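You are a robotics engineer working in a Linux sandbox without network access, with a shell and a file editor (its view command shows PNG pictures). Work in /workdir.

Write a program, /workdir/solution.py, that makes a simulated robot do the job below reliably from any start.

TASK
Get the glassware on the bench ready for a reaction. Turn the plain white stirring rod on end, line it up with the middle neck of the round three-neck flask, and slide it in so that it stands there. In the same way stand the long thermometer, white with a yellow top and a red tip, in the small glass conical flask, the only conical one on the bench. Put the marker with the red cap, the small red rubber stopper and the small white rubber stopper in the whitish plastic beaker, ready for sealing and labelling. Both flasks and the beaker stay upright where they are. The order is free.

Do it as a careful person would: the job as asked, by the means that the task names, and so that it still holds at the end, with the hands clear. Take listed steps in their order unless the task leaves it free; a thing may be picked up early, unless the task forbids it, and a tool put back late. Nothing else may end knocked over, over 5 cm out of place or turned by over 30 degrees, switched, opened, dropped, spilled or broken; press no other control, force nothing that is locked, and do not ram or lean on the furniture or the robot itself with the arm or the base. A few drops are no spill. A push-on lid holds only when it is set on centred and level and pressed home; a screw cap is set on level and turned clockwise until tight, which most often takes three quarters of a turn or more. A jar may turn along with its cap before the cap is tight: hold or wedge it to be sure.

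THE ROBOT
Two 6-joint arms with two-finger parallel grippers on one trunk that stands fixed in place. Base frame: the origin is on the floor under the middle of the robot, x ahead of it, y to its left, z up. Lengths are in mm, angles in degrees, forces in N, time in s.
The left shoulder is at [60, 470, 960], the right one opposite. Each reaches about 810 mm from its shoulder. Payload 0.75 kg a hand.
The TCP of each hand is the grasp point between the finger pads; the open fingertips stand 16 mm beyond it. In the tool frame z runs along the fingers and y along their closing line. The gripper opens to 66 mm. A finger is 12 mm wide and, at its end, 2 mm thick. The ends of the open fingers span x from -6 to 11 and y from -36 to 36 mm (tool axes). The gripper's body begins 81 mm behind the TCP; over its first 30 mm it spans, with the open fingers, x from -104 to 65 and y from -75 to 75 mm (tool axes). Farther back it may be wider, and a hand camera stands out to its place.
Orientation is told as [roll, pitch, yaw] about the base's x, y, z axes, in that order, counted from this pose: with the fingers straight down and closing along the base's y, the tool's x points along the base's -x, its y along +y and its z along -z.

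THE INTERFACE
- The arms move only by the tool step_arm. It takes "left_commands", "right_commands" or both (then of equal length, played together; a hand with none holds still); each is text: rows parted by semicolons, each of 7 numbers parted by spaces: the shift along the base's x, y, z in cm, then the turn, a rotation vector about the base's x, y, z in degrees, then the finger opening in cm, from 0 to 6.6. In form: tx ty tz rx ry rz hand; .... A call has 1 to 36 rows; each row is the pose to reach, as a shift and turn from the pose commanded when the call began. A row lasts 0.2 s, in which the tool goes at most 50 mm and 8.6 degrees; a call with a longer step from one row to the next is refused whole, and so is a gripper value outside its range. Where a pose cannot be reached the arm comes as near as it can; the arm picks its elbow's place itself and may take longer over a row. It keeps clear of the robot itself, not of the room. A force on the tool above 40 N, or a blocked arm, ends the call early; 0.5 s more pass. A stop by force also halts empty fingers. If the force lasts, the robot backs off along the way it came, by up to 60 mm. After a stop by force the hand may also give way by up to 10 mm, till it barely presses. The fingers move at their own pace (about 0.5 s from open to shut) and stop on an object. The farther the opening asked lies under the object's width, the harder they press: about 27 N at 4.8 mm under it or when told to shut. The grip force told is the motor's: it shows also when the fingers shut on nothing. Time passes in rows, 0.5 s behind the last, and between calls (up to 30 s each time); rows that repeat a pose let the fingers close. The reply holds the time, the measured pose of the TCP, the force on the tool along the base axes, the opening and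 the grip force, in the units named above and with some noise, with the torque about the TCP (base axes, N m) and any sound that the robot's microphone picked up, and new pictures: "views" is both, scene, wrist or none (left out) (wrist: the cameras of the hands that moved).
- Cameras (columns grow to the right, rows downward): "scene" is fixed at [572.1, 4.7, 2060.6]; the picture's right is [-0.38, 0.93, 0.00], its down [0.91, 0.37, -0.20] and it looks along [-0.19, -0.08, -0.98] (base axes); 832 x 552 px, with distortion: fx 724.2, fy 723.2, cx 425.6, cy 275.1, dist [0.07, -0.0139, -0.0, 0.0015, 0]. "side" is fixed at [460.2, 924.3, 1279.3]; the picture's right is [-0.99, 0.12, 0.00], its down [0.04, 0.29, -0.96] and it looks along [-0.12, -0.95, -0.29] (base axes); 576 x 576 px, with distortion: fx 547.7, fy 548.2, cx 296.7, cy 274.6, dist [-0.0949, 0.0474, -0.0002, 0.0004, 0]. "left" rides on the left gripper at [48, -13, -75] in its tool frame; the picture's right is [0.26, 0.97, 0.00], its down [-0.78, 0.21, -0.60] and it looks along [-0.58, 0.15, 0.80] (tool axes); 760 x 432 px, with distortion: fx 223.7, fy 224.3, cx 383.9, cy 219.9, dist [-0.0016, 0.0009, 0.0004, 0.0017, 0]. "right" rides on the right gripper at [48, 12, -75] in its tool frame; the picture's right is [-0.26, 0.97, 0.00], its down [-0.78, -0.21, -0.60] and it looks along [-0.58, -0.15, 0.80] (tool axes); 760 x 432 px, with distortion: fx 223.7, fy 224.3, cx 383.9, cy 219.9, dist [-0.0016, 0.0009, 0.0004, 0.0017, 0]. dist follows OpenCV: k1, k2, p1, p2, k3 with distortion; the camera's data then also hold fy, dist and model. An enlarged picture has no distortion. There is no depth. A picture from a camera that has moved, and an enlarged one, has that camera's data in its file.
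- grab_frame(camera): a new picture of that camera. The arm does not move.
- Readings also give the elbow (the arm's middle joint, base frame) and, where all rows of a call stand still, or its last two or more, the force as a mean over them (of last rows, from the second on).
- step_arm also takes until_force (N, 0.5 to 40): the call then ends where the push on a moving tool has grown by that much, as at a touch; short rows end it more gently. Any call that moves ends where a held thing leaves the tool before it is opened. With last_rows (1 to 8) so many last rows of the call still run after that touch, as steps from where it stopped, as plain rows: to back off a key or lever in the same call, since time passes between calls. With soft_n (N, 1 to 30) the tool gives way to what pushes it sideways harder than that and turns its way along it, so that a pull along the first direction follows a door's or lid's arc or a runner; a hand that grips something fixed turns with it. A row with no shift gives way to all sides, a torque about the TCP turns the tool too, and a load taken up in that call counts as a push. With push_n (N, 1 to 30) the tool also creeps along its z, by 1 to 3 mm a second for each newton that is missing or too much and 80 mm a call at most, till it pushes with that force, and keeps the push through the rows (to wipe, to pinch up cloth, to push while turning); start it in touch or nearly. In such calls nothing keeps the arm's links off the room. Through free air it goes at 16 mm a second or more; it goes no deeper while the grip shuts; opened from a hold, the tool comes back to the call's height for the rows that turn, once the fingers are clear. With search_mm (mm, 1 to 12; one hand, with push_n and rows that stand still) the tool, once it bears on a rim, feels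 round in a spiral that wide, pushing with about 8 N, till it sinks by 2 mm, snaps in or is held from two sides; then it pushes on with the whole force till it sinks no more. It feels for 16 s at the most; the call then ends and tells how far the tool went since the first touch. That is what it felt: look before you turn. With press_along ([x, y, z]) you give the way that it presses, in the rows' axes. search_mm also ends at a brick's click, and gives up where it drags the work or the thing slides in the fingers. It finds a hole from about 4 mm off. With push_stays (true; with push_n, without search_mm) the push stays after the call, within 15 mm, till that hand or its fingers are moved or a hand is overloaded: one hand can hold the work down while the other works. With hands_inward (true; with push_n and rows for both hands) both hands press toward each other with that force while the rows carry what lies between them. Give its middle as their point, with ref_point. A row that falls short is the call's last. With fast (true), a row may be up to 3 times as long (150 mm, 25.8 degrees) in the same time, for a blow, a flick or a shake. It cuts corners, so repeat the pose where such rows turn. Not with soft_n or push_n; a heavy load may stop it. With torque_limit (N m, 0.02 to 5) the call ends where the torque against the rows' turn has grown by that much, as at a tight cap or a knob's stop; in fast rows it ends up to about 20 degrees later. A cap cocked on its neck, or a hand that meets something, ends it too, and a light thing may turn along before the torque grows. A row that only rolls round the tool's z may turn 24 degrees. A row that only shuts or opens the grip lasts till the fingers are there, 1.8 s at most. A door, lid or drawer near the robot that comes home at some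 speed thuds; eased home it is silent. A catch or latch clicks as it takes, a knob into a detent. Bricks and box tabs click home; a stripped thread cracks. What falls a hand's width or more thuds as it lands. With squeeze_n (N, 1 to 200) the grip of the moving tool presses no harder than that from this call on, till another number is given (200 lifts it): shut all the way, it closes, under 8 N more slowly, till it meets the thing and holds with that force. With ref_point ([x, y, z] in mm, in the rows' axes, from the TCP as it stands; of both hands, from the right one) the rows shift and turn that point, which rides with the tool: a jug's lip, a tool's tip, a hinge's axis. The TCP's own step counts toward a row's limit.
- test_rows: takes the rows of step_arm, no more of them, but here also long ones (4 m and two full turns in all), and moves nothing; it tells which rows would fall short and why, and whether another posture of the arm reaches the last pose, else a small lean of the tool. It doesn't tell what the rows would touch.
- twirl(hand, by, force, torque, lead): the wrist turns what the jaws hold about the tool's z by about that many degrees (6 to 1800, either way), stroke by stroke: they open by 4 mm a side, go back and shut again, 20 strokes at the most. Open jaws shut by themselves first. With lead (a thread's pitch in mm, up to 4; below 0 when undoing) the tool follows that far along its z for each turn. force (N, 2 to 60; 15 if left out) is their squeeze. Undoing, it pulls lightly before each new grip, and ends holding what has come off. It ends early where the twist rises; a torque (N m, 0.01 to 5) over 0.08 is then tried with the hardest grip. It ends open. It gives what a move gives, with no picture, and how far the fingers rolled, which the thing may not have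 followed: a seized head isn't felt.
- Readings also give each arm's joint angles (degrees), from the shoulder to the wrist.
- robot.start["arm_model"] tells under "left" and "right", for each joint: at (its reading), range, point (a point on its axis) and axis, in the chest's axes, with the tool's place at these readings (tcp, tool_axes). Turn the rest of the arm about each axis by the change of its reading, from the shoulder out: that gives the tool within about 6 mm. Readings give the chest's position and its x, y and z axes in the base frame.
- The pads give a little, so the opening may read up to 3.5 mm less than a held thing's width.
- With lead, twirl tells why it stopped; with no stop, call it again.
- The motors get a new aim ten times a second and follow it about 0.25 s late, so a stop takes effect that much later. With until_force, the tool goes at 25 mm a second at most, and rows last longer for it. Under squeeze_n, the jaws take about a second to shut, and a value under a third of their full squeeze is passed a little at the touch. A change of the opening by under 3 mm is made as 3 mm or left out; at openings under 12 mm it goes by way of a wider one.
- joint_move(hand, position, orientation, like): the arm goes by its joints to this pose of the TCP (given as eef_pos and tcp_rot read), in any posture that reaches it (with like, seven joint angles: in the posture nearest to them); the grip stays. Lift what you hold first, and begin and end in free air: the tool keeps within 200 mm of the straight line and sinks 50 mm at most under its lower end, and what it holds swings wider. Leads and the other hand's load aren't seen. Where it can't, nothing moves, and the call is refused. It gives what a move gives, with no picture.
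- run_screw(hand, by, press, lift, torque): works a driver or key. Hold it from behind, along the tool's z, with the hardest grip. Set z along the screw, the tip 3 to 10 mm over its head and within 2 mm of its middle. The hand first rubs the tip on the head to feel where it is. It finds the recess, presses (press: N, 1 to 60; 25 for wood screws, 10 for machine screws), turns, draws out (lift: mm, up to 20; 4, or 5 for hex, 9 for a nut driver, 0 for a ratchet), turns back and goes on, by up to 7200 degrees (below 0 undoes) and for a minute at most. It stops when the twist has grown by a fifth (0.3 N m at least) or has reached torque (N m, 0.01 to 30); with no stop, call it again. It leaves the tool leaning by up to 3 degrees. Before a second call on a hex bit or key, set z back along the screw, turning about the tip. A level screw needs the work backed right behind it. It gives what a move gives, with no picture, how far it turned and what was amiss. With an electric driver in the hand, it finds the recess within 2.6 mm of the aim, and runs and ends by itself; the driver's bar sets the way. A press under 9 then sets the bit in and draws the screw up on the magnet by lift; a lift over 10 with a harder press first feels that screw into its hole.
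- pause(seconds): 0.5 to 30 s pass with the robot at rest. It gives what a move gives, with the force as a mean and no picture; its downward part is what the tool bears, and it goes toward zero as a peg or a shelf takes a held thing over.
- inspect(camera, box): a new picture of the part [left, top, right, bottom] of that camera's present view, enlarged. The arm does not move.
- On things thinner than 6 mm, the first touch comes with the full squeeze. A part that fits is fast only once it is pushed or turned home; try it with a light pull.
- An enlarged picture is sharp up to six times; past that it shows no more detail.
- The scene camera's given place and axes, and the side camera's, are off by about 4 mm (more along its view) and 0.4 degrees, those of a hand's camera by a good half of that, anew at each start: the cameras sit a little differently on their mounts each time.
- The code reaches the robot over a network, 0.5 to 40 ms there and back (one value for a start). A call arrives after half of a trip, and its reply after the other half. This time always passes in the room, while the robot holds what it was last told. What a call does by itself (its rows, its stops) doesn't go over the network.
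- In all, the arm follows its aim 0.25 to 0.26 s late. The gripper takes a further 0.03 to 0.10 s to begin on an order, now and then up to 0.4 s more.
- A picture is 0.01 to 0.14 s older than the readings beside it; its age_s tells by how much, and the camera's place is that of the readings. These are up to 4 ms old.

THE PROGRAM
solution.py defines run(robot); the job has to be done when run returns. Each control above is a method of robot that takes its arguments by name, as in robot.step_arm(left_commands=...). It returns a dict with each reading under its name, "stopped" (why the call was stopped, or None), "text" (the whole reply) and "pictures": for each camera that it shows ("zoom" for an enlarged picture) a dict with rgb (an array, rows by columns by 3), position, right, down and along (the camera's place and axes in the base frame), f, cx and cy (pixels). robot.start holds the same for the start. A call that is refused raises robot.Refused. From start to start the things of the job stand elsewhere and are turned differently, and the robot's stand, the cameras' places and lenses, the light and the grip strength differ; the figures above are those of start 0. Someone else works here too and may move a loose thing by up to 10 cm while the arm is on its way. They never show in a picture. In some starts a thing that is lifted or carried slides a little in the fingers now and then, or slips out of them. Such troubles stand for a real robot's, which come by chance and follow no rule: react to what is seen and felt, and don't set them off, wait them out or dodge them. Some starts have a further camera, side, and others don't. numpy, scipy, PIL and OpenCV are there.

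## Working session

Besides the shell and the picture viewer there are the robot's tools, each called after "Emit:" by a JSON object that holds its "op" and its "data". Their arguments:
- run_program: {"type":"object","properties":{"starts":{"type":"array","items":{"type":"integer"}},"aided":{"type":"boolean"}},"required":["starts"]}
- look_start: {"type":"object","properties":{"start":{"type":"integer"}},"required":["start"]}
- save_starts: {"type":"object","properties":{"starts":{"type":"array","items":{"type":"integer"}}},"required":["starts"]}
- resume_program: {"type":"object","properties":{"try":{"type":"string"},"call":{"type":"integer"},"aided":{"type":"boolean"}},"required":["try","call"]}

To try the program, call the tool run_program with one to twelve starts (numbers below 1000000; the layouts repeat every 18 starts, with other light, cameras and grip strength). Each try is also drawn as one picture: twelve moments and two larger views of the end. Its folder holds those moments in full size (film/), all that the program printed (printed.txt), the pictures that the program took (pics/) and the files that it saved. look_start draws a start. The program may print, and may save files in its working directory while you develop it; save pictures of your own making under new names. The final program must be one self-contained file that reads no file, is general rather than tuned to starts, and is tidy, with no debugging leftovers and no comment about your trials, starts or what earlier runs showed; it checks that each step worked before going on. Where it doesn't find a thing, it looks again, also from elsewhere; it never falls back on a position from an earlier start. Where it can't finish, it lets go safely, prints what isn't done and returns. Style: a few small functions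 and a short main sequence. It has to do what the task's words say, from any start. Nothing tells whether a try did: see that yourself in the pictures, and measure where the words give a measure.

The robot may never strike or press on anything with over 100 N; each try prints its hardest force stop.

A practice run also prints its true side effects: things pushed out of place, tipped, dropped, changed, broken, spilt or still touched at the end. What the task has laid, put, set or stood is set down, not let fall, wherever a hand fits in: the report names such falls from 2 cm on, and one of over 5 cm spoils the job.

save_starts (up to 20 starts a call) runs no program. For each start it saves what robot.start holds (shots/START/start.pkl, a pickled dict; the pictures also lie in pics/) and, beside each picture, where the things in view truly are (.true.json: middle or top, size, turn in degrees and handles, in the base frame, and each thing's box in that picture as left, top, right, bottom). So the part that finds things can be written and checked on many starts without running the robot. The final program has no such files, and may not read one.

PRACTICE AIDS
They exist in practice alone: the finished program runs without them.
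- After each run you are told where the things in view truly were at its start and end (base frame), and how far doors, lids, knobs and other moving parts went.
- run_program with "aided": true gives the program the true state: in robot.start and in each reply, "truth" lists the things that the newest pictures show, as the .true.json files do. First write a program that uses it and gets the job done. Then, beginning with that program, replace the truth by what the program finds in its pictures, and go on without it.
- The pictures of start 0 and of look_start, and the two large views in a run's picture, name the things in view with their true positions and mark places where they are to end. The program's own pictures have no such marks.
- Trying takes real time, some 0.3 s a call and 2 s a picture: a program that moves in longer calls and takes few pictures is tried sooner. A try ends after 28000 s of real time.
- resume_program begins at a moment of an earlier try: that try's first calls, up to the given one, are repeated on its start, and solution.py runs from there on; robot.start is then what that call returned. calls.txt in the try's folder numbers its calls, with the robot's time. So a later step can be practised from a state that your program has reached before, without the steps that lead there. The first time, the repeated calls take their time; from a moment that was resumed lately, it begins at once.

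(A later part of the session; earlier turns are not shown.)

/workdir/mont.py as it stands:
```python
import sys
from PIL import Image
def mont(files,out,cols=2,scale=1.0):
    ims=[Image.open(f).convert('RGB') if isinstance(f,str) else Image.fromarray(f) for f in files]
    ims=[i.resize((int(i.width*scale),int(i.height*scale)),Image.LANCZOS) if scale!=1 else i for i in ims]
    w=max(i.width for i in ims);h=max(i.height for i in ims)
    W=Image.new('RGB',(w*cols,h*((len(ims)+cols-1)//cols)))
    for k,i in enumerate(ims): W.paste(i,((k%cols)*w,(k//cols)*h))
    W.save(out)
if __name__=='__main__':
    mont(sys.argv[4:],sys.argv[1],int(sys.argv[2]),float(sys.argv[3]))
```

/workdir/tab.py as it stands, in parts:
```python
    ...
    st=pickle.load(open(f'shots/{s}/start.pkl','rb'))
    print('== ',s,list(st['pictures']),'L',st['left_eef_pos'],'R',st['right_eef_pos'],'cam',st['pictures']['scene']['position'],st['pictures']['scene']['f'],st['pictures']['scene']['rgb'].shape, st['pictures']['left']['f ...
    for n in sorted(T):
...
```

View /workdir/v/a.png

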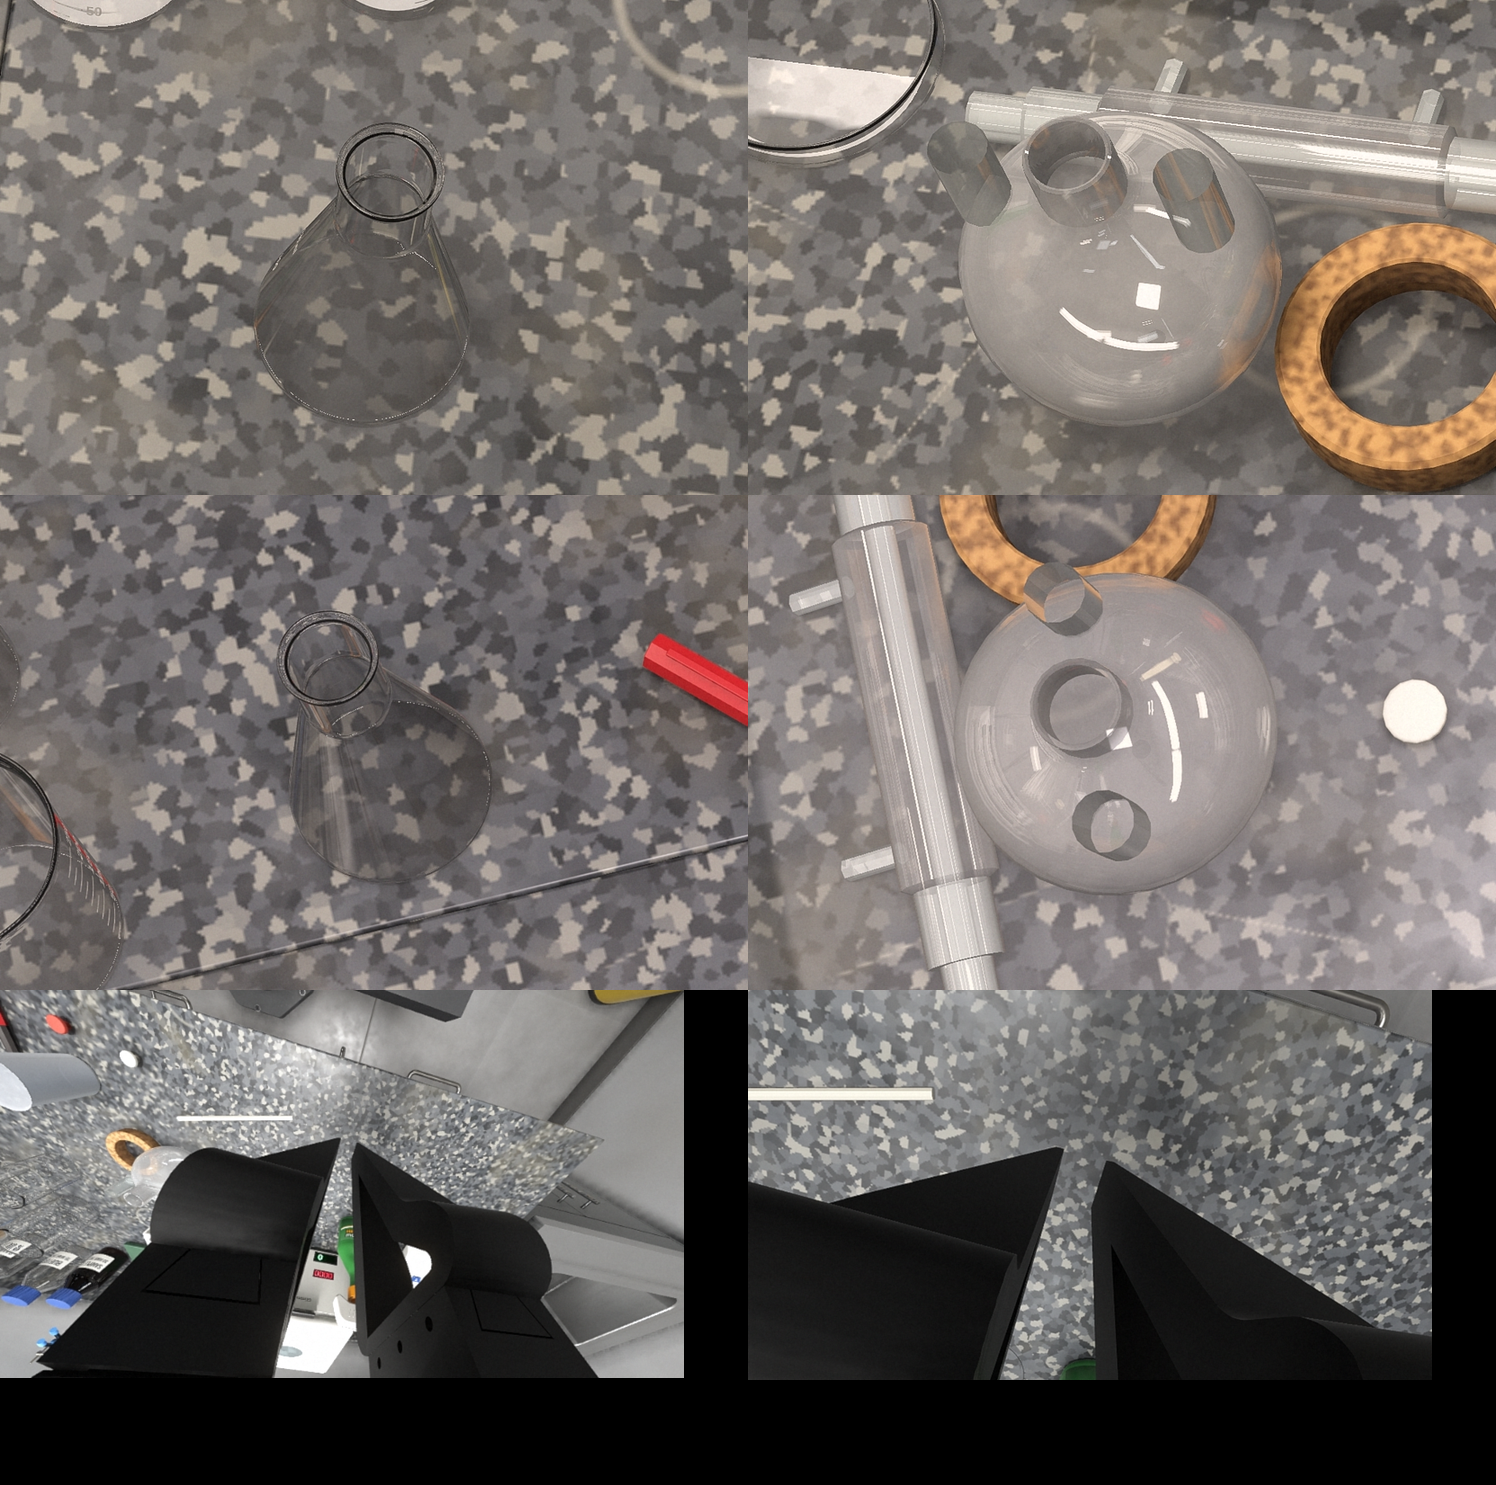

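```bash
mkdir -p /workdir/dev; cd /workdir; cat > dev/base.py <<'E'
import numpy as np, cv2, pickle
from scipy.spatial.transform import Rotation as Rot
BENCH=880.
DOWN=np.diag([-1.,1.,-1.])
def rot(axis,deg): return Rot.from_rotvec(np.radians(deg)*np.eye(3)['xyz'.index(axis)]).as_matrix()
def pose(p,R):
    T=np.eye(4);T[:3,:3]=R;T[:3,3]=p;return T
def unit(v): v=np.asarray(v,float); return v/np.linalg.norm(v)
def reading(r,h): return pose(r[h+'_eef_pos'],Rot.from_euler('xyz',r[h+'_tcp_rot'],degrees=True).as_matrix()@DOWN)
L1,L2,L3,BEND=305.94,300.,200.,11.31
SIDE={'left':1,'right':-1}
def shoulder(h): return np.array([60.,470.*SIDE[h],960.])
# q: waist, shoulder, elbow, forearm roll, wrist pitch, wrist roll as in the right arm
def fk(h,q):
    R=rot('z',q[0]); e=shoulder(h)+R@rot('y',q[1]+BEND)@[0,0,L1]
    R=R@rot('y',q[1]+q[2]); w=e+R@[0,0,L2]
    R=R@rot('z',q[3])@rot('y',q[4])@rot('z',q[5])
    return pose(w+R@[0,0,L3],R)
def joints(r,h):
    q=np.delete(np.array(r[h+'_joint angles'],float),2)
    return q*([-1,1,1,-1,1,-1] if h=='left' else 1)
LO=np.array([-175,-104,2,-175,-105,-175.]);HI=np.array([175,70,178,175,126,175.])
def ik(h,T):
    w=T[:3,3]-L3*T[:3,2]-shoulder(h); d=np.linalg.norm(w)
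    if d>L1+L2-1: return None
    q0=np.degrees(np.arctan2(w[1],w[0])); lean=np.degrees(np.arctan2(np.hypot(w[0],w[1]),w[2]))
    a=np.degrees(np.arccos((L1**2+d*d-L2**2)/(2*L1*d))); b=np.degrees(np.arccos((L2**2+d*d-L1**2)/(2*L2*d)))
    q1=lean-a-BEND; q2=lean+b-q1
    M=(rot('z',q0)@rot('y',q1+q2)).T@T[:3,:3]
    q=np.r_[q0,q1,q2,Rot.from_matrix(M).as_euler('ZYZ',degrees=True)]
    return q
class Rec:
    def __init__(s,robot): s.robot=robot; s.start=robot.start; s.Refused=robot.Refused; s.log=[('start',{},robot.start)]; s.last=dict(robot.start)
    def __getattr__(s,n):
        def f(**k):
            r=getattr(s.robot,n)(**k); s.log.append((n,k,r))
            if 'time' in r: s.last.update(r)
            return r
        return f
    def save(s): pickle.dump(s.log,open('log.pkl','wb'))
def rows(T0,Ts,grip):
    return ';'.join(' '.join('%.3f'%v for v in np.r_[(T[:3,3]-T0[:3,3])/10,Rot.from_matrix(T[:3,:3]@T0[:3,:3].T).as_rotvec(degrees=True),grip/10]) for T in Ts)
def go(rb,h,T,grip=66,views=None,hold=1):
    T0=reading(rb.last,h); q0=joints(rb.last,h); q1=ik(h,T)
    assert q1 is not None and (q1>LO).all() and (q1<HI).all(),q1
    n=1
    while True:
        Ts=[fk(h,q0+(q1-q0)*k/n) for k in range(n+1)]
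        if all(np.linalg.norm(a[:3,3]-b[:3,3])<40 and Rot.from_matrix(a[:3,:3]@b[:3,:3].T).magnitude()<np.radians(7.5) for a,b in zip(Ts,Ts[1:])):break
        n+=1
    Ts=Ts[1:]+[Ts[-1]]*hold
    for i in range(0,len(Ts),36):
        k={h+'_commands':rows(T0,Ts[i:i+36],grip)}
        if views and i+36>=len(Ts):k['views']=views
        r=rb.step_arm(**k); T0=Ts[i:i+36][-1]
        if r['stopped']: print('stopped',r['stopped']);break
    return r
def project(p,P):
    q=(np.asarray(P,float)-p['position'])@np.array([p['right'],p['down'],p['along']]).T
    x,y=q[...,0]/q[...,2],q[...,1]/q[...,2]
    if 'dist' in p:
        k1,k2,p1,p2,k3=p['dist'];r=x*x+y*y;s=1+r*(k1+r*(k2+r*k3))
        x,y=x*s+2*p1*x*y+p2*(r+2*x*x),y*s+p1*(r+2*y*y)+2*p2*x*y
    return np.stack([p['cx']+p['f']*x,p['cy']+p.get('fy',p['f'])*y],-1)
def zoom(rb,cam,pic,P,times):
    H,W=pic['rgb'].shape[:2]; u,v=project(pic,P); w,h=W/times/2,H/times/2
    u=np.clip(u,w,W-w);v=np.clip(v,h,H-h)
    return rb.inspect(camera=cam,box=[int(u-w),int(v-h),int(u+w),int(v+h)])['pictures']['zoom']
def tiles(rb,sc,times=3):
    H,W=sc['rgb'].shape[:2]
    g=np.stack(np.meshgrid(np.arange(200,661,20),np.arange(-560,501,20),[BENCH,BENCH+125]),-1).reshape(-1,3)
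    uv=project(sc,g); w,h=W/times,H/times; out=[]
    uv=uv[(uv>=0).all(1)&(uv<[W,H]).all(1)]
    def spans(lo,hi,size,full):
        n=max(1,int(np.ceil((hi-lo-24)/(size-24))))
        return np.clip(np.linspace(lo,hi-size,n),0,full-size)
    for v in spans(uv[:,1].min(),uv[:,1].max(),h,H):
        row=uv[(uv[:,1]>=v)&(uv[:,1]<=v+h)]
        for u in spans(row[:,0].min(),row[:,0].max(),w,W):
            out.append(rb.inspect(camera='scene',box=[int(u),int(v),int(u+w),int(v+h)])['pictures']['zoom'])
    return out
def park(h): return pose([190,560*SIDE[h],1170],rot('z',35*SIDE[h])@DOWN)
E
cat > t1.py <<'E'
import sys;sys.path.insert(0,'dev')
from base import *
for s in (0,1,2,4):
    st=pickle.load(open(f'shots/{s}/start.pkl','rb'))
    for h in SIDE:
        T=reading(st,h);q=joints(st,h)
        print(np.abs(fk(h,q)-T).max(axis=0).round(3),(ik(h,T)-q).round(2))
print(ik('left',park('left')),ik('right',park('right')))
E
python3 t1.py
cat > solution.py <<'E'
import sys;sys.path.insert(0,'/workdir/dev')
from base import *
def run(robot):
    rb=Rec(robot)
    try: main(rb)
    finally: rb.save()
def main(rb):
    for h in SIDE: go(rb,h,park(h))
    sc=rb.grab_frame(camera='scene')['pictures']['scene']
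    tiles(rb,sc)
    side=rb.start['pictures']['side']
    # finger shape
    for yaw,g in ((0,21),(-90,21),(-90,0),(-90,66),(90,21)):
        T=pose([420,330,1080],rot('z',yaw)@DOWN)
        go(rb,'left',T,grip=g,views='wrist',hold=3)
        zoom(rb,'side',side,T[:3,3]+[0,0,40],2.5)
    go(rb,'left',pose([420,330,1150],DOWN))
    rng=np.random.default_rng(0)
    for h in SIDE:
        n=0
        while n<14:
            p=[rng.uniform(300,520),SIDE[h]*rng.uniform(0,350),rng.uniform(1070,1150)]
            T=pose(p,Rot.from_rotvec(np.r_[rng.uniform(-25,25,2),0],degrees=True).as_matrix()@rot('z',rng.uniform(-130,130))@DOWN)
            q=ik(h,T)
            if q is None or (q<LO+8).any() or (q>HI-8).any():continue
            n+=1
            r=go(rb,h,T,views='wrist')
            e=reading(r,h)
            print(h,q.round(),(e[:3,3]-T[:3,3]).round(1),Rot.from_matrix(e[:3,:3]@T[:3,:3].T).as_rotvec(degrees=True).round(1),r[h+'_wrist_force'])
            if n%4==0:
                for d in ([3,0,0],[0,3,0],[0,0,3],[-3,-3,-3]):
                    r=rb.step_arm(**{h+'_commands':';'.join(['%f %f %f 0 0 0 6.6'%tuple(np.array(d)/10)]*2)},views='wrist')
                    e2=reading(r,h); print('   ',d,(e2[:3,3]-e[:3,3]).round(1)); e=e2
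        go(rb,h,park(h))
    print('\n'*30+' '*3000)
E
```

```text
[0.001 0.    0.001 0.457] [-0.04 -0.13  0.1   0.05 -0.01 -0.01]
[0.002 0.001 0.002 0.254] [ 0.01 -0.09  0.02 -0.   -0.04  0.07]
[0.002 0.002 0.002 0.552] [ 0.03 -0.02  0.01  0.04  0.11 -0.05]
[0.002 0.001 0.002 0.157] [-0.01 -0.08  0.04 -0.01 -0.06 -0.04]
[0.002 0.002 0.    0.636] [ 0.03 -0.12  0.12 -0.    0.   -0.07]
[0.001 0.001 0.001 0.433] [ 0.04 -0.11  0.12 -0.1  -0.01  0.04]
[0.002 0.002 0.002 0.345] [ 0.01 -0.05 -0.03 -0.   -0.02 -0.09]
[0.002 0.002 0.001 0.788] [-0.03 -0.11  0.01 -0.05  0.07  0.04]
[ 3.46951535e+01 -3.32044976e+01  9.83432185e+01  1.54058117e-15
  1.14861279e+02 -3.04846469e-01] [-3.46951535e+01 -3.32044976e+01  9.83432185e+01 -1.54058117e-15
  1.14861279e+02  3.04846469e-01]
```

Emit:
{"op": "run_program", "data": {"starts": [0,9]}}

```text
start 0: the program ran to its end; ended at 159 s after 78 calls; force stops 0; side effects: none; picture: runs/003_start0/film.png
truly, at the start (base frame, mm): red septum middle [357.0, 132.0, 887.0], turned 32.0 degrees; plastic beaker middle [453.0, -1.0, 927.0], turned 54.0 degrees; white septum middle [337.0, 34.0, 887.0], turned 69.0 degrees; red marker middle [360.0, -158.0, 887.0], turned -175.0 degrees; white stirring rod middle [541.0, 314.0, 884.0], turned 164.0 degrees; clean three-neck flask middle [570.0, 140.0, 943.0], turned -90.0 degrees; lab thermometer middle [441.0, -351.0, 885.0], turned -51.0 degrees; conical flask middle [518.0, -122.0, 942.0], turned -86.0 degrees; gas ballast knob middle [535.0, -800.0, 1054.0], turned to 0.0 degrees (shut 0.0, open 180.0); sponge middle [650.0, -470.0, 896.0]; cork ring middle [570.0, 50.0, 891.0], turned -90.0 degrees
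truly, at the end (base frame, mm): red septum middle [357.0, 132.0, 887.0], turned 32.0 degrees; plastic beaker middle [453.0, -1.0, 927.0], turned 54.0 degrees; white septum middle [337.0, 34.0, 887.0], turned 69.0 degrees; red marker middle [360.0, -158.0, 887.0], turned -175.0 degrees; white stirring rod middle [541.0, 314.0, 884.0], turned 164.0 degrees; clean three-neck flask middle [570.0, 140.0, 943.0], turned -90.0 degrees; lab thermometer middle [441.0, -351.0, 885.0], turned -51.0 degrees; conical flask middle [518.0, -122.0, 942.0], turned -86.0 degrees; gas ballast knob middle [535.0, -800.0, 1054.0], turned to 0.0 degrees (shut 0.0, open 180.0)
truly, parts that move: gas ballast knob turns from 0 (shut) to 180 (open) degrees: 0 at the start, 0 to 0 on the way, 0 at the end; bench cleaner bottle trigger turns from 0 (shut) to 20 (open) degrees: -0 at the start, -0 to -0 on the way, -0 at the end; centrifuge speed knob turns from 0 (shut) to 270 (open) degrees: 0 at the start, 0 to 0 on the way, 0 at the end; tool drawer slides from 0 (shut) to 360 (open) mm: 0 at the start, 0 to 0 on the way, 0 at the end

start 9: the program ran to its end; ended at 158 s after 77 calls; force stops 0; side effects: none; picture: runs/003_start9/film.png
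truly, at the start (base frame, mm): red septum middle [366.0, 46.0, 887.0], turned 115.0 degrees; plastic beaker middle [370.0, -55.0, 927.0], turned -149.0 degrees; white septum middle [333.0, 255.0, 887.0], turned 133.0 degrees; red marker middle [458.0, -218.0, 887.0], turned -91.0 degrees; white stirring rod middle [472.0, 336.0, 884.0], turned -8.0 degrees; clean three-neck flask middle [570.0, 140.0, 943.0], turned -90.0 degrees; lab thermometer middle [456.0, -325.0, 885.0], turned -21.0 degrees; conical flask middle [489.0, -128.0, 942.0], turned -56.0 degrees; gas ballast knob middle [535.0, -800.0, 1054.0], turned to 0.0 degrees (shut 0.0, open 180.0); sponge middle [650.0, -470.0, 896.0]; cork ring middle [570.0, 50.0, 891.0], turned -90.0 degrees
truly, at the end (base frame, mm): red septum middle [366.0, 46.0, 887.0], turned 115.0 degrees; plastic beaker middle [370.0, -55.0, 927.0], turned -149.0 degrees; white septum middle [333.0, 255.0, 887.0], turned 133.0 degrees; red marker middle [458.0, -218.0, 887.0], turned -91.0 degrees; white stirring rod middle [472.0, 336.0, 884.0], turned -8.0 degrees; clean three-neck flask middle [570.0, 140.0, 943.0], turned -90.0 degrees; lab thermometer middle [456.0, -325.0, 885.0], turned -21.0 degrees; conical flask middle [489.0, -128.0, 942.0], turned -56.0 degrees; gas ballast knob middle [535.0, -800.0, 1054.0], turned to 0.0 degrees (shut 0.0, open 180.0)
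truly, parts that move: gas ballast knob turns from 0 (shut) to 180 (open) degrees: 0 at the start, 0 to 0 on the way, 0 at the end; bench cleaner bottle trigger turns from 0 (shut) to 20 (open) degrees: -0 at the start, -0 to -0 on the way, -0 at the end; centrifuge speed knob turns from 0 (shut) to 270 (open) degrees: 0 at the start, 0 to 0 on the way, 0 at the end; tool drawer slides from 0 (shut) to 360 (open) mm: 0 at the start, 0 to 0 on the way, 0 at the end
```

```bash
cd /workdir; grep -v '^\s*$' runs/003_start0/printed.txt | cut -c1-200; ls runs/003_start0/pics | grep zoom.png | tr '\n' ' '; F=$(ls runs/003_start0/pics/*zoom.png | tail -5); python3 mont.py v/a.png 3 1 $F
```

```text
left [ -34.   40.   30.  -30.  106. -151.] [ 2.7  1.9 -2.7] [ 1.5  0.4 -0.2] [-22.6, 14.8, -11.7]
left [-38.  12.  74. -20.  89. -76.] [  1.9  -3.7 -10. ] [ 0.8  2.7 -0.3] [16.4, -12.2, 6.5]
left [-20.   7.  64.  -8. 109.  23.] [ 2.  -0.4 -0.3] [-1.3  3.8 -1.1] [2.1, -1.2, -6.7]
left [-23.  -1.  80. -21. 112.  86.] [0.  1.7 7.9] [-1.9  1.   0.8] [14.0, -5.5, 6.7]
    [3, 0, 0] [-0.6  0.2  0.2]
    [0, 3, 0] [0.8 2.1 0.3]
    [0, 0, 3] [-0.9  0.4  3.5]
    [-3, -3, -3] [-0.4 -1.4 -1.1]
left [-55.  37.  31.  11. 109. -95.] [-4.3  0.4  0.9] [ 1.9  1.7 -0.3] [-15.4, 21.0, -11.5]
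left [ -13.   -8.   95.  -21.   95. -126.] [ 2.4 -2.9 -4.2] [1.4 0.6 0.2] [14.3, -4.3, 7.3]
left [ -19.    4.   75.   -6.  105. -149.] [-4.3  2.9  4.4] [-0.6 -1.1 -0.2] [-13.4, 6.1, -10.6]
left [ -47.    7.   73.   29.  101. -101.] [-0.   0.9  0.5] [0.2 0.8 0.1] [-8.0, 8.1, -5.6]
    [3, 0, 0] [ 0.5 -0.8  0.1]
    [0, 3, 0] [ 2.3  1.6 -0.1]
    [0, 0, 3] [ 0.3 -0.1  0.9]
    [-3, -3, -3] [-1.2 -1.6  0. ]
left [-35.  -5.  81.  15. 111.  40.] [ 3.8 -4.  -5.1] [0.7 1.8 0.4] [9.5, -7.9, 4.8]
left [ -21.   16.   63.    3.   99. -132.] [-6.7  3.5  4.3] [1.3 2.3 0.4] [-15.3, 5.8, -7.0]
left [-25.  -8.  92. -26.  96.  98.] [ 7.4 -1.1 -3.6] [2.  1.7 0.2] [12.5, -6.9, 6.1]
left [-50.  19.  48.  12. 107.  21.] [-5.8  1.4  4.9] [ 1.4 -0.7 -1.2] [-12.0, 15.5, -14.4]
    [3, 0, 0] [ 2.  -1.   0.1]
    [0, 3, 0] [ 1.7  1.3 -1.6]
    [0, 0, 3] [-0.3  0.4  0. ]
    [-3, -3, -3] [-1.8 -1.7  0.3]
left [ -33.    3.   85.   16.   97. -118.] [ 1.6 -1.9 -7.1] [1.7 1.9 0.3] [14.0, -10.4, 6.1]
left [ -61.   12.   72.   14.   97. -112.] [-3.5  4.   9. ] [-1.  -0.7  0.8] [-7.7, 15.6, -8.1]
right [ 28.  -1.  79. -14.  96. -69.] [-3.3 -2.6 -4.3] [ 0.3  0.9 -0.3] [-12.4, -7.4, -9.9]
right [ 27.  20.  60.  18.  81. 110.] [ 1.9  2.5 -2.6] [-1.7  1.7  0.6] [-21.7, -10.3, -11.6]
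right [27. -9. 91. -3. 83. 20.] [ 5.4  3.  -3. ] [0.3 2.6 0.4] [13.6, 7.8, 7.7]
right [ 55.   0.  90. -11.  69.  84.] [-4.7 -4.6  8.4] [-0.8 -1.3 -0.4] [-0.3, -1.3, 5.5]
    [3, 0, 0] [ 1.8  0.3 -2.7]
    [0, 3, 0] [ 1.1  1.8 -1.6]
    [0, 0, 3] [0.3 0.5 2.1]
    [-3, -3, -3] [-1.5 -0.2 -1.6]
right [ 40.  -5.  92.  12.  83. -88.] [ 2.   2.  -4.7] [-1.2  2.2 -0.1] [12.3, 11.5, 5.0]
right [ 22.   2.  75.   6. 118.  -3.] [-3.7 -1.9  6.4] [-1.1 -0.3  1. ] [-15.5, -5.5, -13.4]
right [14.  3. 85. 15. 82. 59.] [-0.4  0.4  4.1] [-0.6 -0.1  0.1] [1.9, 1.3, 7.2]
right [  17.   26.   51.   16.  115. -103.] [ 1.1 -2.7 -5. ] [-0.8  1.1 -1. ] [-24.5, -6.9, -12.9]
    [3, 0, 0] [ 2.9  0.9 -0.3]
    [0, 3, 0] [1.  2.  0.1]
    [0, 0, 3] [-0.6  0.5  1.9]
    [-3, -3, -3] [-1.1 -0.7 -8.7]
right [ 28.  10.  76.  23.  91. -55.] [ 3.1 -0.3 -3.7] [-1.8 -0.   0.2] [19.0, 8.7, 7.3]
right [ 27.  35.  36.  11. 107. -54.] [-7.   0.3  7.1] [ 1.1 -0.8  0.4] [-26.9, -12.7, -15.6]
right [ 35.   4.  70. -16.  97.  60.] [ 6.7  2.5 -4.5] [-1.9  2.1  0.1] [18.1, 11.2, 13.4]
right [41. 31. 40.  2. 98. 86.] [-5.8 -5.5  4.1] [-0.5 -1.2 -1.1] [-18.8, -18.4, -12.5]
    [3, 0, 0] [2.2 2.5 1.8]
    [0, 3, 0] [ 1.8  1.5 -0.5]
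    [0, 0, 3] [0.  0.2 3.3]
    [-3, -3, -3] [ -0.5  -0.2 -12.5]
right [ 39.  13.  71. -13.  75. -16.] [ 0.3  2.4 -3.5] [-0.3  3.6  0.6] [16.3, 15.0, 8.2]
right [ 42.  28.  42. -27. 113.  12.] [-3.1 -4.5 14.6] [-0.8 -1.4  0.5] [-20.6, -19.0, -16.8]
005_zoom.png 006_zoom.png 007_zoom.png 008_zoom.png 009_zoom.png 010_zoom.png 011_zoom.png 012_zoom.png 013_zoom.png 014_zoom.png 016_zoom.png 019_zoom.png 021_zoom.png 023_zoom.png 026_zoom.png 
```

View /workdir/v/a.png

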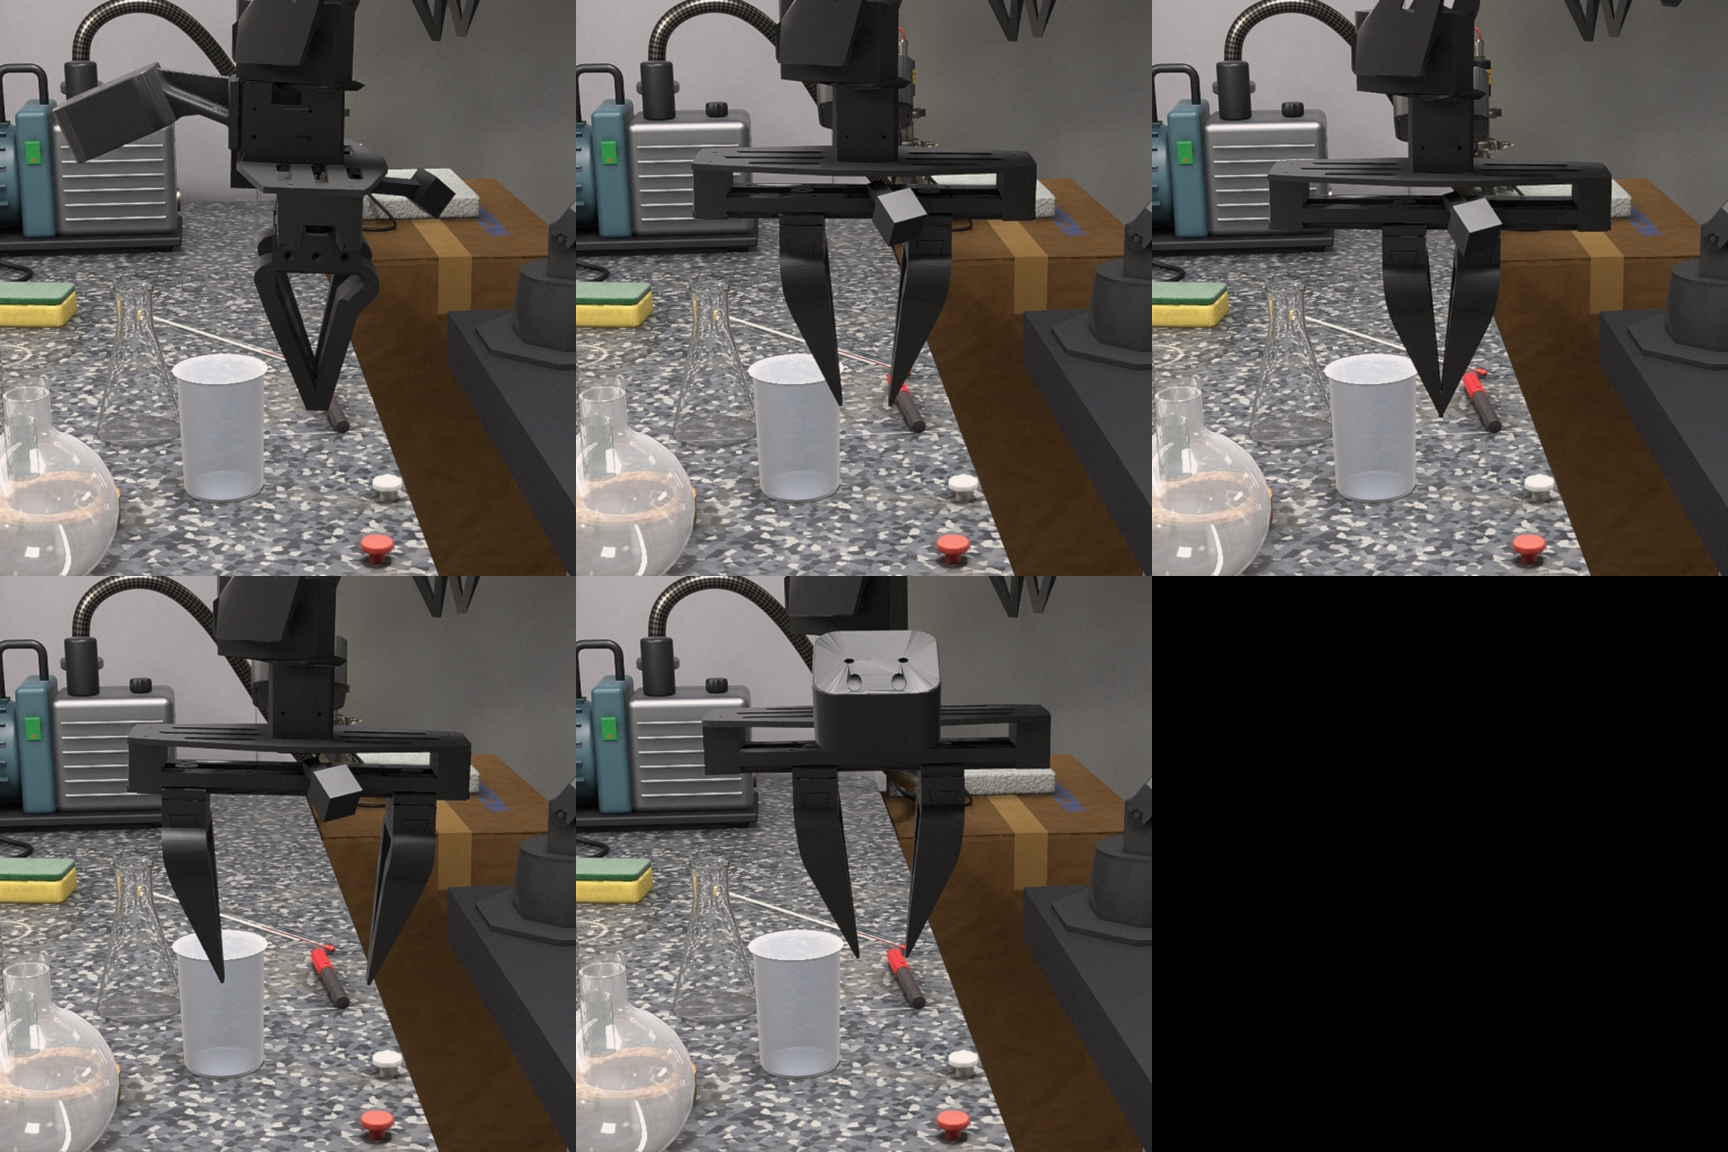

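```bash
cd /workdir; cat > dev/vis.py <<'E'
from base import *
X0,Y0,RES=170.,-600.,0.6
GX,GY=np.meshgrid(X0+RES*np.arange(int(530/RES)),Y0+RES*np.arange(int(1150/RES)),indexing='ij')
def cam_R(p): return np.array([p['right'],p['down'],p['along']]).T
def flat(p,P):
    uv=project(p,P).astype(np.float32); H,W=p['rgb'].shape[:2]
    ok=((P-p['position'])@p['along']>1)&(uv[...,0]>=0)&(uv[...,0]<=W-1)&(uv[...,1]>=0)&(uv[...,1]<=H-1)
    return cv2.remap(p['rgb'],uv[...,0],uv[...,1],cv2.INTER_LINEAR),ok,uv
def mosaic(ts,z=BENCH):
    P=np.dstack([GX,GY,np.full(GX.shape,z)]); acc=np.zeros(GX.shape+(3,),np.float32);w=np.zeros(GX.shape,np.float32)
    for t in ts:
        im,ok,uv=flat(t,P); k=cv2.distanceTransform(np.pad(ok,1).astype(np.uint8),cv2.DIST_L2,3)[1:-1,1:-1]
        acc+=im*k[...,None];w+=k
    return (acc/np.maximum(w,1e-6)[...,None]).astype(np.uint8)
SIFT=cv2.SIFT_create(contrastThreshold=0.03)
def norm(im):
    g=cv2.cvtColor(im,cv2.COLOR_RGB2GRAY).astype(np.float32)
    g-=cv2.GaussianBlur(g,(0,0),12); s=np.sqrt(cv2.GaussianBlur(g*g,(0,0),16)+9)
    return np.clip(128+45*cv2.GaussianBlur(g/s,(0,0),1.2),0,255).astype(np.uint8)
def feats(im,mask=None):
    k,d=SIFT.detectAndCompute(norm(im),mask)
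    return np.array([[X0+RES*a.pt[1],Y0+RES*a.pt[0],BENCH] for a in k]),d
def with_pose(p,T): return dict(p,position=T[:3,3],right=T[:3,0],down=T[:3,1],along=T[:3,2])
def cam_T(p): return pose(p['position'],Rot.from_matrix(cam_R(p)).as_matrix())
def locate(p,M):
    P=np.dstack([GX,GY,np.full(GX.shape,BENCH)])
    im,ok,uv=flat(p,P)
    ok&=np.linalg.norm(P-p['position'],axis=2)<2.2*(p['position'][2]-BENCH)
    im[~ok]=0
    A,d=feats(im,ok.astype(np.uint8))
    m=cv2.BFMatcher().knnMatch(d,M[1],k=2)
    ij=np.array([(a.queryIdx,a.trainIdx) for a,b in m if a.distance<.8*b.distance])
    a,b=A[ij[:,0]],M[0][ij[:,1]]
    k=np.linalg.norm(a-b,axis=1)<90;a,b=a[k],b[k]
    K=np.array([[p['f'],0,p['cx']],[0,p.get('fy',p['f']),p['cy']],[0,0,1]]);D=np.array(p.get('dist',np.zeros(5)),float)
    uv=project(p,a)
    good,rv,tv,inl=cv2.solvePnPRansac(b,uv,K,D,reprojectionError=1.5,iterationsCount=500,flags=cv2.SOLVEPNP_AP3P)
    inl=inl[:,0]
    rv,tv=cv2.solvePnPRefineLM(b[inl],uv[inl],K,D,rv,tv)
    R=cv2.Rodrigues(rv)[0]; q=with_pose(p,pose(-R.T@tv[:,0],R.T))
    return q,len(a),len(inl),np.sqrt(((project(q,b[inl])-uv[inl])**2).sum(1).mean())
E
cat > t2.py <<'E'
import sys,time;sys.path.insert(0,'dev')
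from vis import *
np.set_printoptions(suppress=True,linewidth=200)
log=pickle.load(open(sys.argv[1]+'/log.pkl','rb'))
ts=[r['pictures']['zoom'] for n,k,r in log if n=='inspect' and k['camera']=='scene']
t=time.time();m=mosaic(ts);cv2.imwrite('v/map.png',m[...,::-1]);M=feats(m);print(len(ts),len(M[0]),time.time()-t)
out=[]
for n,k,r in log:
    if n!='step_arm':continue
    for h,p in r['pictures'].items():
        t=time.time()
        try:q,na,ni,e=locate(p,M)
        except Exception as ex: print('fail',str(ex)[:50]);continue
        Tr=reading(r,h); Tt=cam_T(q)@np.linalg.inv(cam_T(p))@Tr
        E=np.linalg.inv(Tr)@Tt
        out.append((h,joints(r,h),Tr,Tt,ni,r[h+'_wrist_force']))
        print(h[0],joints(r,h).round().astype(int),na,ni,round(e,2),(Tt[:3,3]-Tr[:3,3]).round(1),Rot.from_matrix(E[:3,:3]).as_rotvec(degrees=True).round(1),'dq',(ik(h,Tt)-ik(h,Tr)).round(1),round(time.time()-t,1))
pickle.dump(out,open(sys.argv[1]+'/loc.pkl','wb'))
E
python3 t2.py runs/003_start0
```

```text
10 11360 2.7122433185577393Traceback (most recent call last):
  File "/workdir/t2.py", line 17, in <module>
    print(h[0],joints(r,h).round().astype(int),na,ni,round(e,2),(Tt[:3,3]-Tr[:3,3]).round(1),Rot.from_matrix(E[:3,:3]).as_rotvec(degrees=True).round(1),'dq',(ik(h,Tt)-ik(h,Tr)).round(1),round(time.time()-t,1))
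                                                                                                                                                              ~~~~~~~~^~~~~~~~~
TypeError: unsupported operand type(s) for -: 'NoneType' and 'float'
```

```bash
cd /workdir; sed -i "s/,'dq',(ik(h,Tt)-ik(h,Tr)).round(1)/,'dq',(ik(h,Tt)-ik(h,Tr)).round(1) if ik(h,Tt) is not None else None/" t2.py; python3 t2.py runs/003_start0 | head -34
```

```text
10 11360 2.0029103755950928
l [-22   4  82   0  94 -22] 311 301 42.86 [286.6  31.5 -97.1] [18.6 74.   5. ] dq None 1.1
l [-21   7  78  -1  96  69] 272 258 27.16 [  60.2 -216.9 -128.6] [16.4 71.6  2.6] dq None 1.0
l [-21   7  79   0  95  69] 289 266 27.94 [  58.5 -211.5 -118.7] [16.4 69.6  3.2] dq None 1.2
l [-21   6  80   0  95  68] 263 257 27.2 [  60.5 -211.9 -126.5] [17.9 69.6  4.5] dq None 1.1
l [ -22    7   76    0  100 -111] 298 276 23.11 [ -29.9  166.  -166.3] [18.8 73.2  3.5] dq [ 58.3  16.3  42.3 -60.6  -7.7  91. ] 0.8
l [ -34   43   25  -30  109 -152] 150 142 21.91 [-211.5   80.6  -20.9] [48.6 30.6 32.4] dq [-35.  -76.5 116.4  80.7 -88.4 316.2] 1.0
l [-37  15  72 -21  91 -76] 210 183 33.9 [115.2 107.7   0.7] [ 1.  33.6  0.2] dq [ 26.6  27.8 -33.  -31.4  30.8  10.4] 1.2
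l [-19  10  61 -11 113  24] 284 246 46.03 [ 206.8 -280.8 -204.6] [ -2.8  76.2 -11.6] dq None 1.4
l [-21  -1  79 -23 114  86] 32 29 53.65 [-253.  -363.5 -343.8] [-31.5  98.6 -20.2] dq None 1.2
l [-21  -1  79 -23 114  86] 24 23 61.21 [-269.7 -384.8 -357.2] [-27.9 102.1 -21.4] dq None 1.0
l [-21  -1  79 -23 114  87] 34 32 53.7 [-259.3 -384.9 -351.2] [-30.6 101.  -21.5] dq None 1.0
l [-21  -1  78 -23 114  87] 32 32 52.8 [-262.  -389.1 -334.1] [-29.2 100.  -21.5] dq None 0.9
l [-21  -1  79 -23 114  86] 25 24 59.45 [-253.4 -364.6 -361.1] [-28.9 100.7 -20.3] dq None 1.0
l [-55  41  24  11 115 -94] 117 111 39.95 [197.5 257.2 -80.4] [ 9.1 78.4  3.2] dq None 1.0
l [ -14   -7   94  -20   95 -128] 233 211 29.98 [ -77.3   44.1 -179.1] [32.5 40.4 19.9] dq [ 35.1 -16.1  73.9 -64.6 -38.8 113.7] 0.9
l [ -19    3   76   -6  104 -148] 272 272 25.37 [-156.4   97.5 -181.2] [25.  68.7  9.6] dq [ 89.8 -23.2  96.7 -58.2 -21.3 141.6] 0.9
l [ -47    7   73   29  102 -100] 232 227 42.07 [ 186.6  355.1 -315.5] [  7.  126.4 -16.6] dq None 0.8
l [ -47    7   73   29  102 -100] 243 224 41.13 [ 189.5  355.1 -317.7] [  6.8 126.6 -16.5] dq None 0.8
l [ -46    7   73   29  101 -100] 242 226 42.45 [ 188.8  326.8 -316.8] [  6.7 126.6 -14.6] dq None 0.9
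l [ -46    7   72   29  102 -100] 256 236 43.23 [ 188.   352.4 -319.7] [  6.9 126.6 -16.9] dq None 0.8
l [ -46    7   72   29  102 -100] 241 237 42.37 [ 188.5  355.9 -315.1] [  6.3 126.4 -17.4] dq None 1.0
l [-34  -3  80  14 112  39] 233 211 15.39 [ 173.6 -124.1  -78.4] [25.  38.6 14.1] dq None 1.5
l [ -21   17   61    3  103 -132] 365 363 28.57 [ -99.6  179.3 -154.3] [12.  76.1 -1.6] dq [ 64.7  -5.5  73.8 -75.5 -19.8 108.9] 1.0
l [-26  -5  89 -25  98  97] 24 23 35.14 [-187.2 -417.7 -266.4] [  6.8 111.3  -9.8] dq None 1.1
l [-51  18  48  13 108  22] 94 89 47.98 [ 281.6 -405.  -139.5] [37.2 70.  22.3] dq None 1.4
l [-51  19  47  13 108  22] 110 102 14.77 [84.5 64.7 21.6] [16.1 -9.4  3.3] dq None 1.5
l [-51  19  48  13 108  22] 106 100 40.76 [ 295.7 -366.3  -60.2] [33.2 61.2 15.8] dq None 1.4
l [-51  19  48  13 108  22] 102 92 63.23 [ 292.5 -408.8 -205.7] [52.5 78.2 36.1] dq None 1.4
l [-51  19  48  13 108  22] 109 104 42.6 [ 287.6 -372.1  -84.8] [33.9 63.7 16.8] dq None 1.3
l [ -34    6   84   16   98 -118] 281 248 38.43 [  -0.5  231.8 -195.3] [ 14.  106.5  -6.2] dq [ 75.7  40.1  19.1 -75.3   8.8  99.1] 1.0
l [ -61   11   72   14   97 -113] 80 69 24.56 [329.5 237.1   0.4] [-22.4  82.8  -0.4] dq None 1.0
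r [ 27  -2  80 -13  96 -69] 1012 812 28.84 [156.5 278.4 -42.3] [-34.5  52.2 -16.2] dq None 1.2
r [ 28  23  55  17  85 111] 1535 1529 26.7 [  43.4 -135.9   34.2] [ 0.9 25.   6.5] dq [-26.5   0.5   2.   31.    8.  -17.8] 1.2/workdir/dev/vis.py:6: RuntimeWarning: overflow encountered in cast
  uv=project(p,P).astype(np.float32); H,W=p['rgb'].shape[:2]
```

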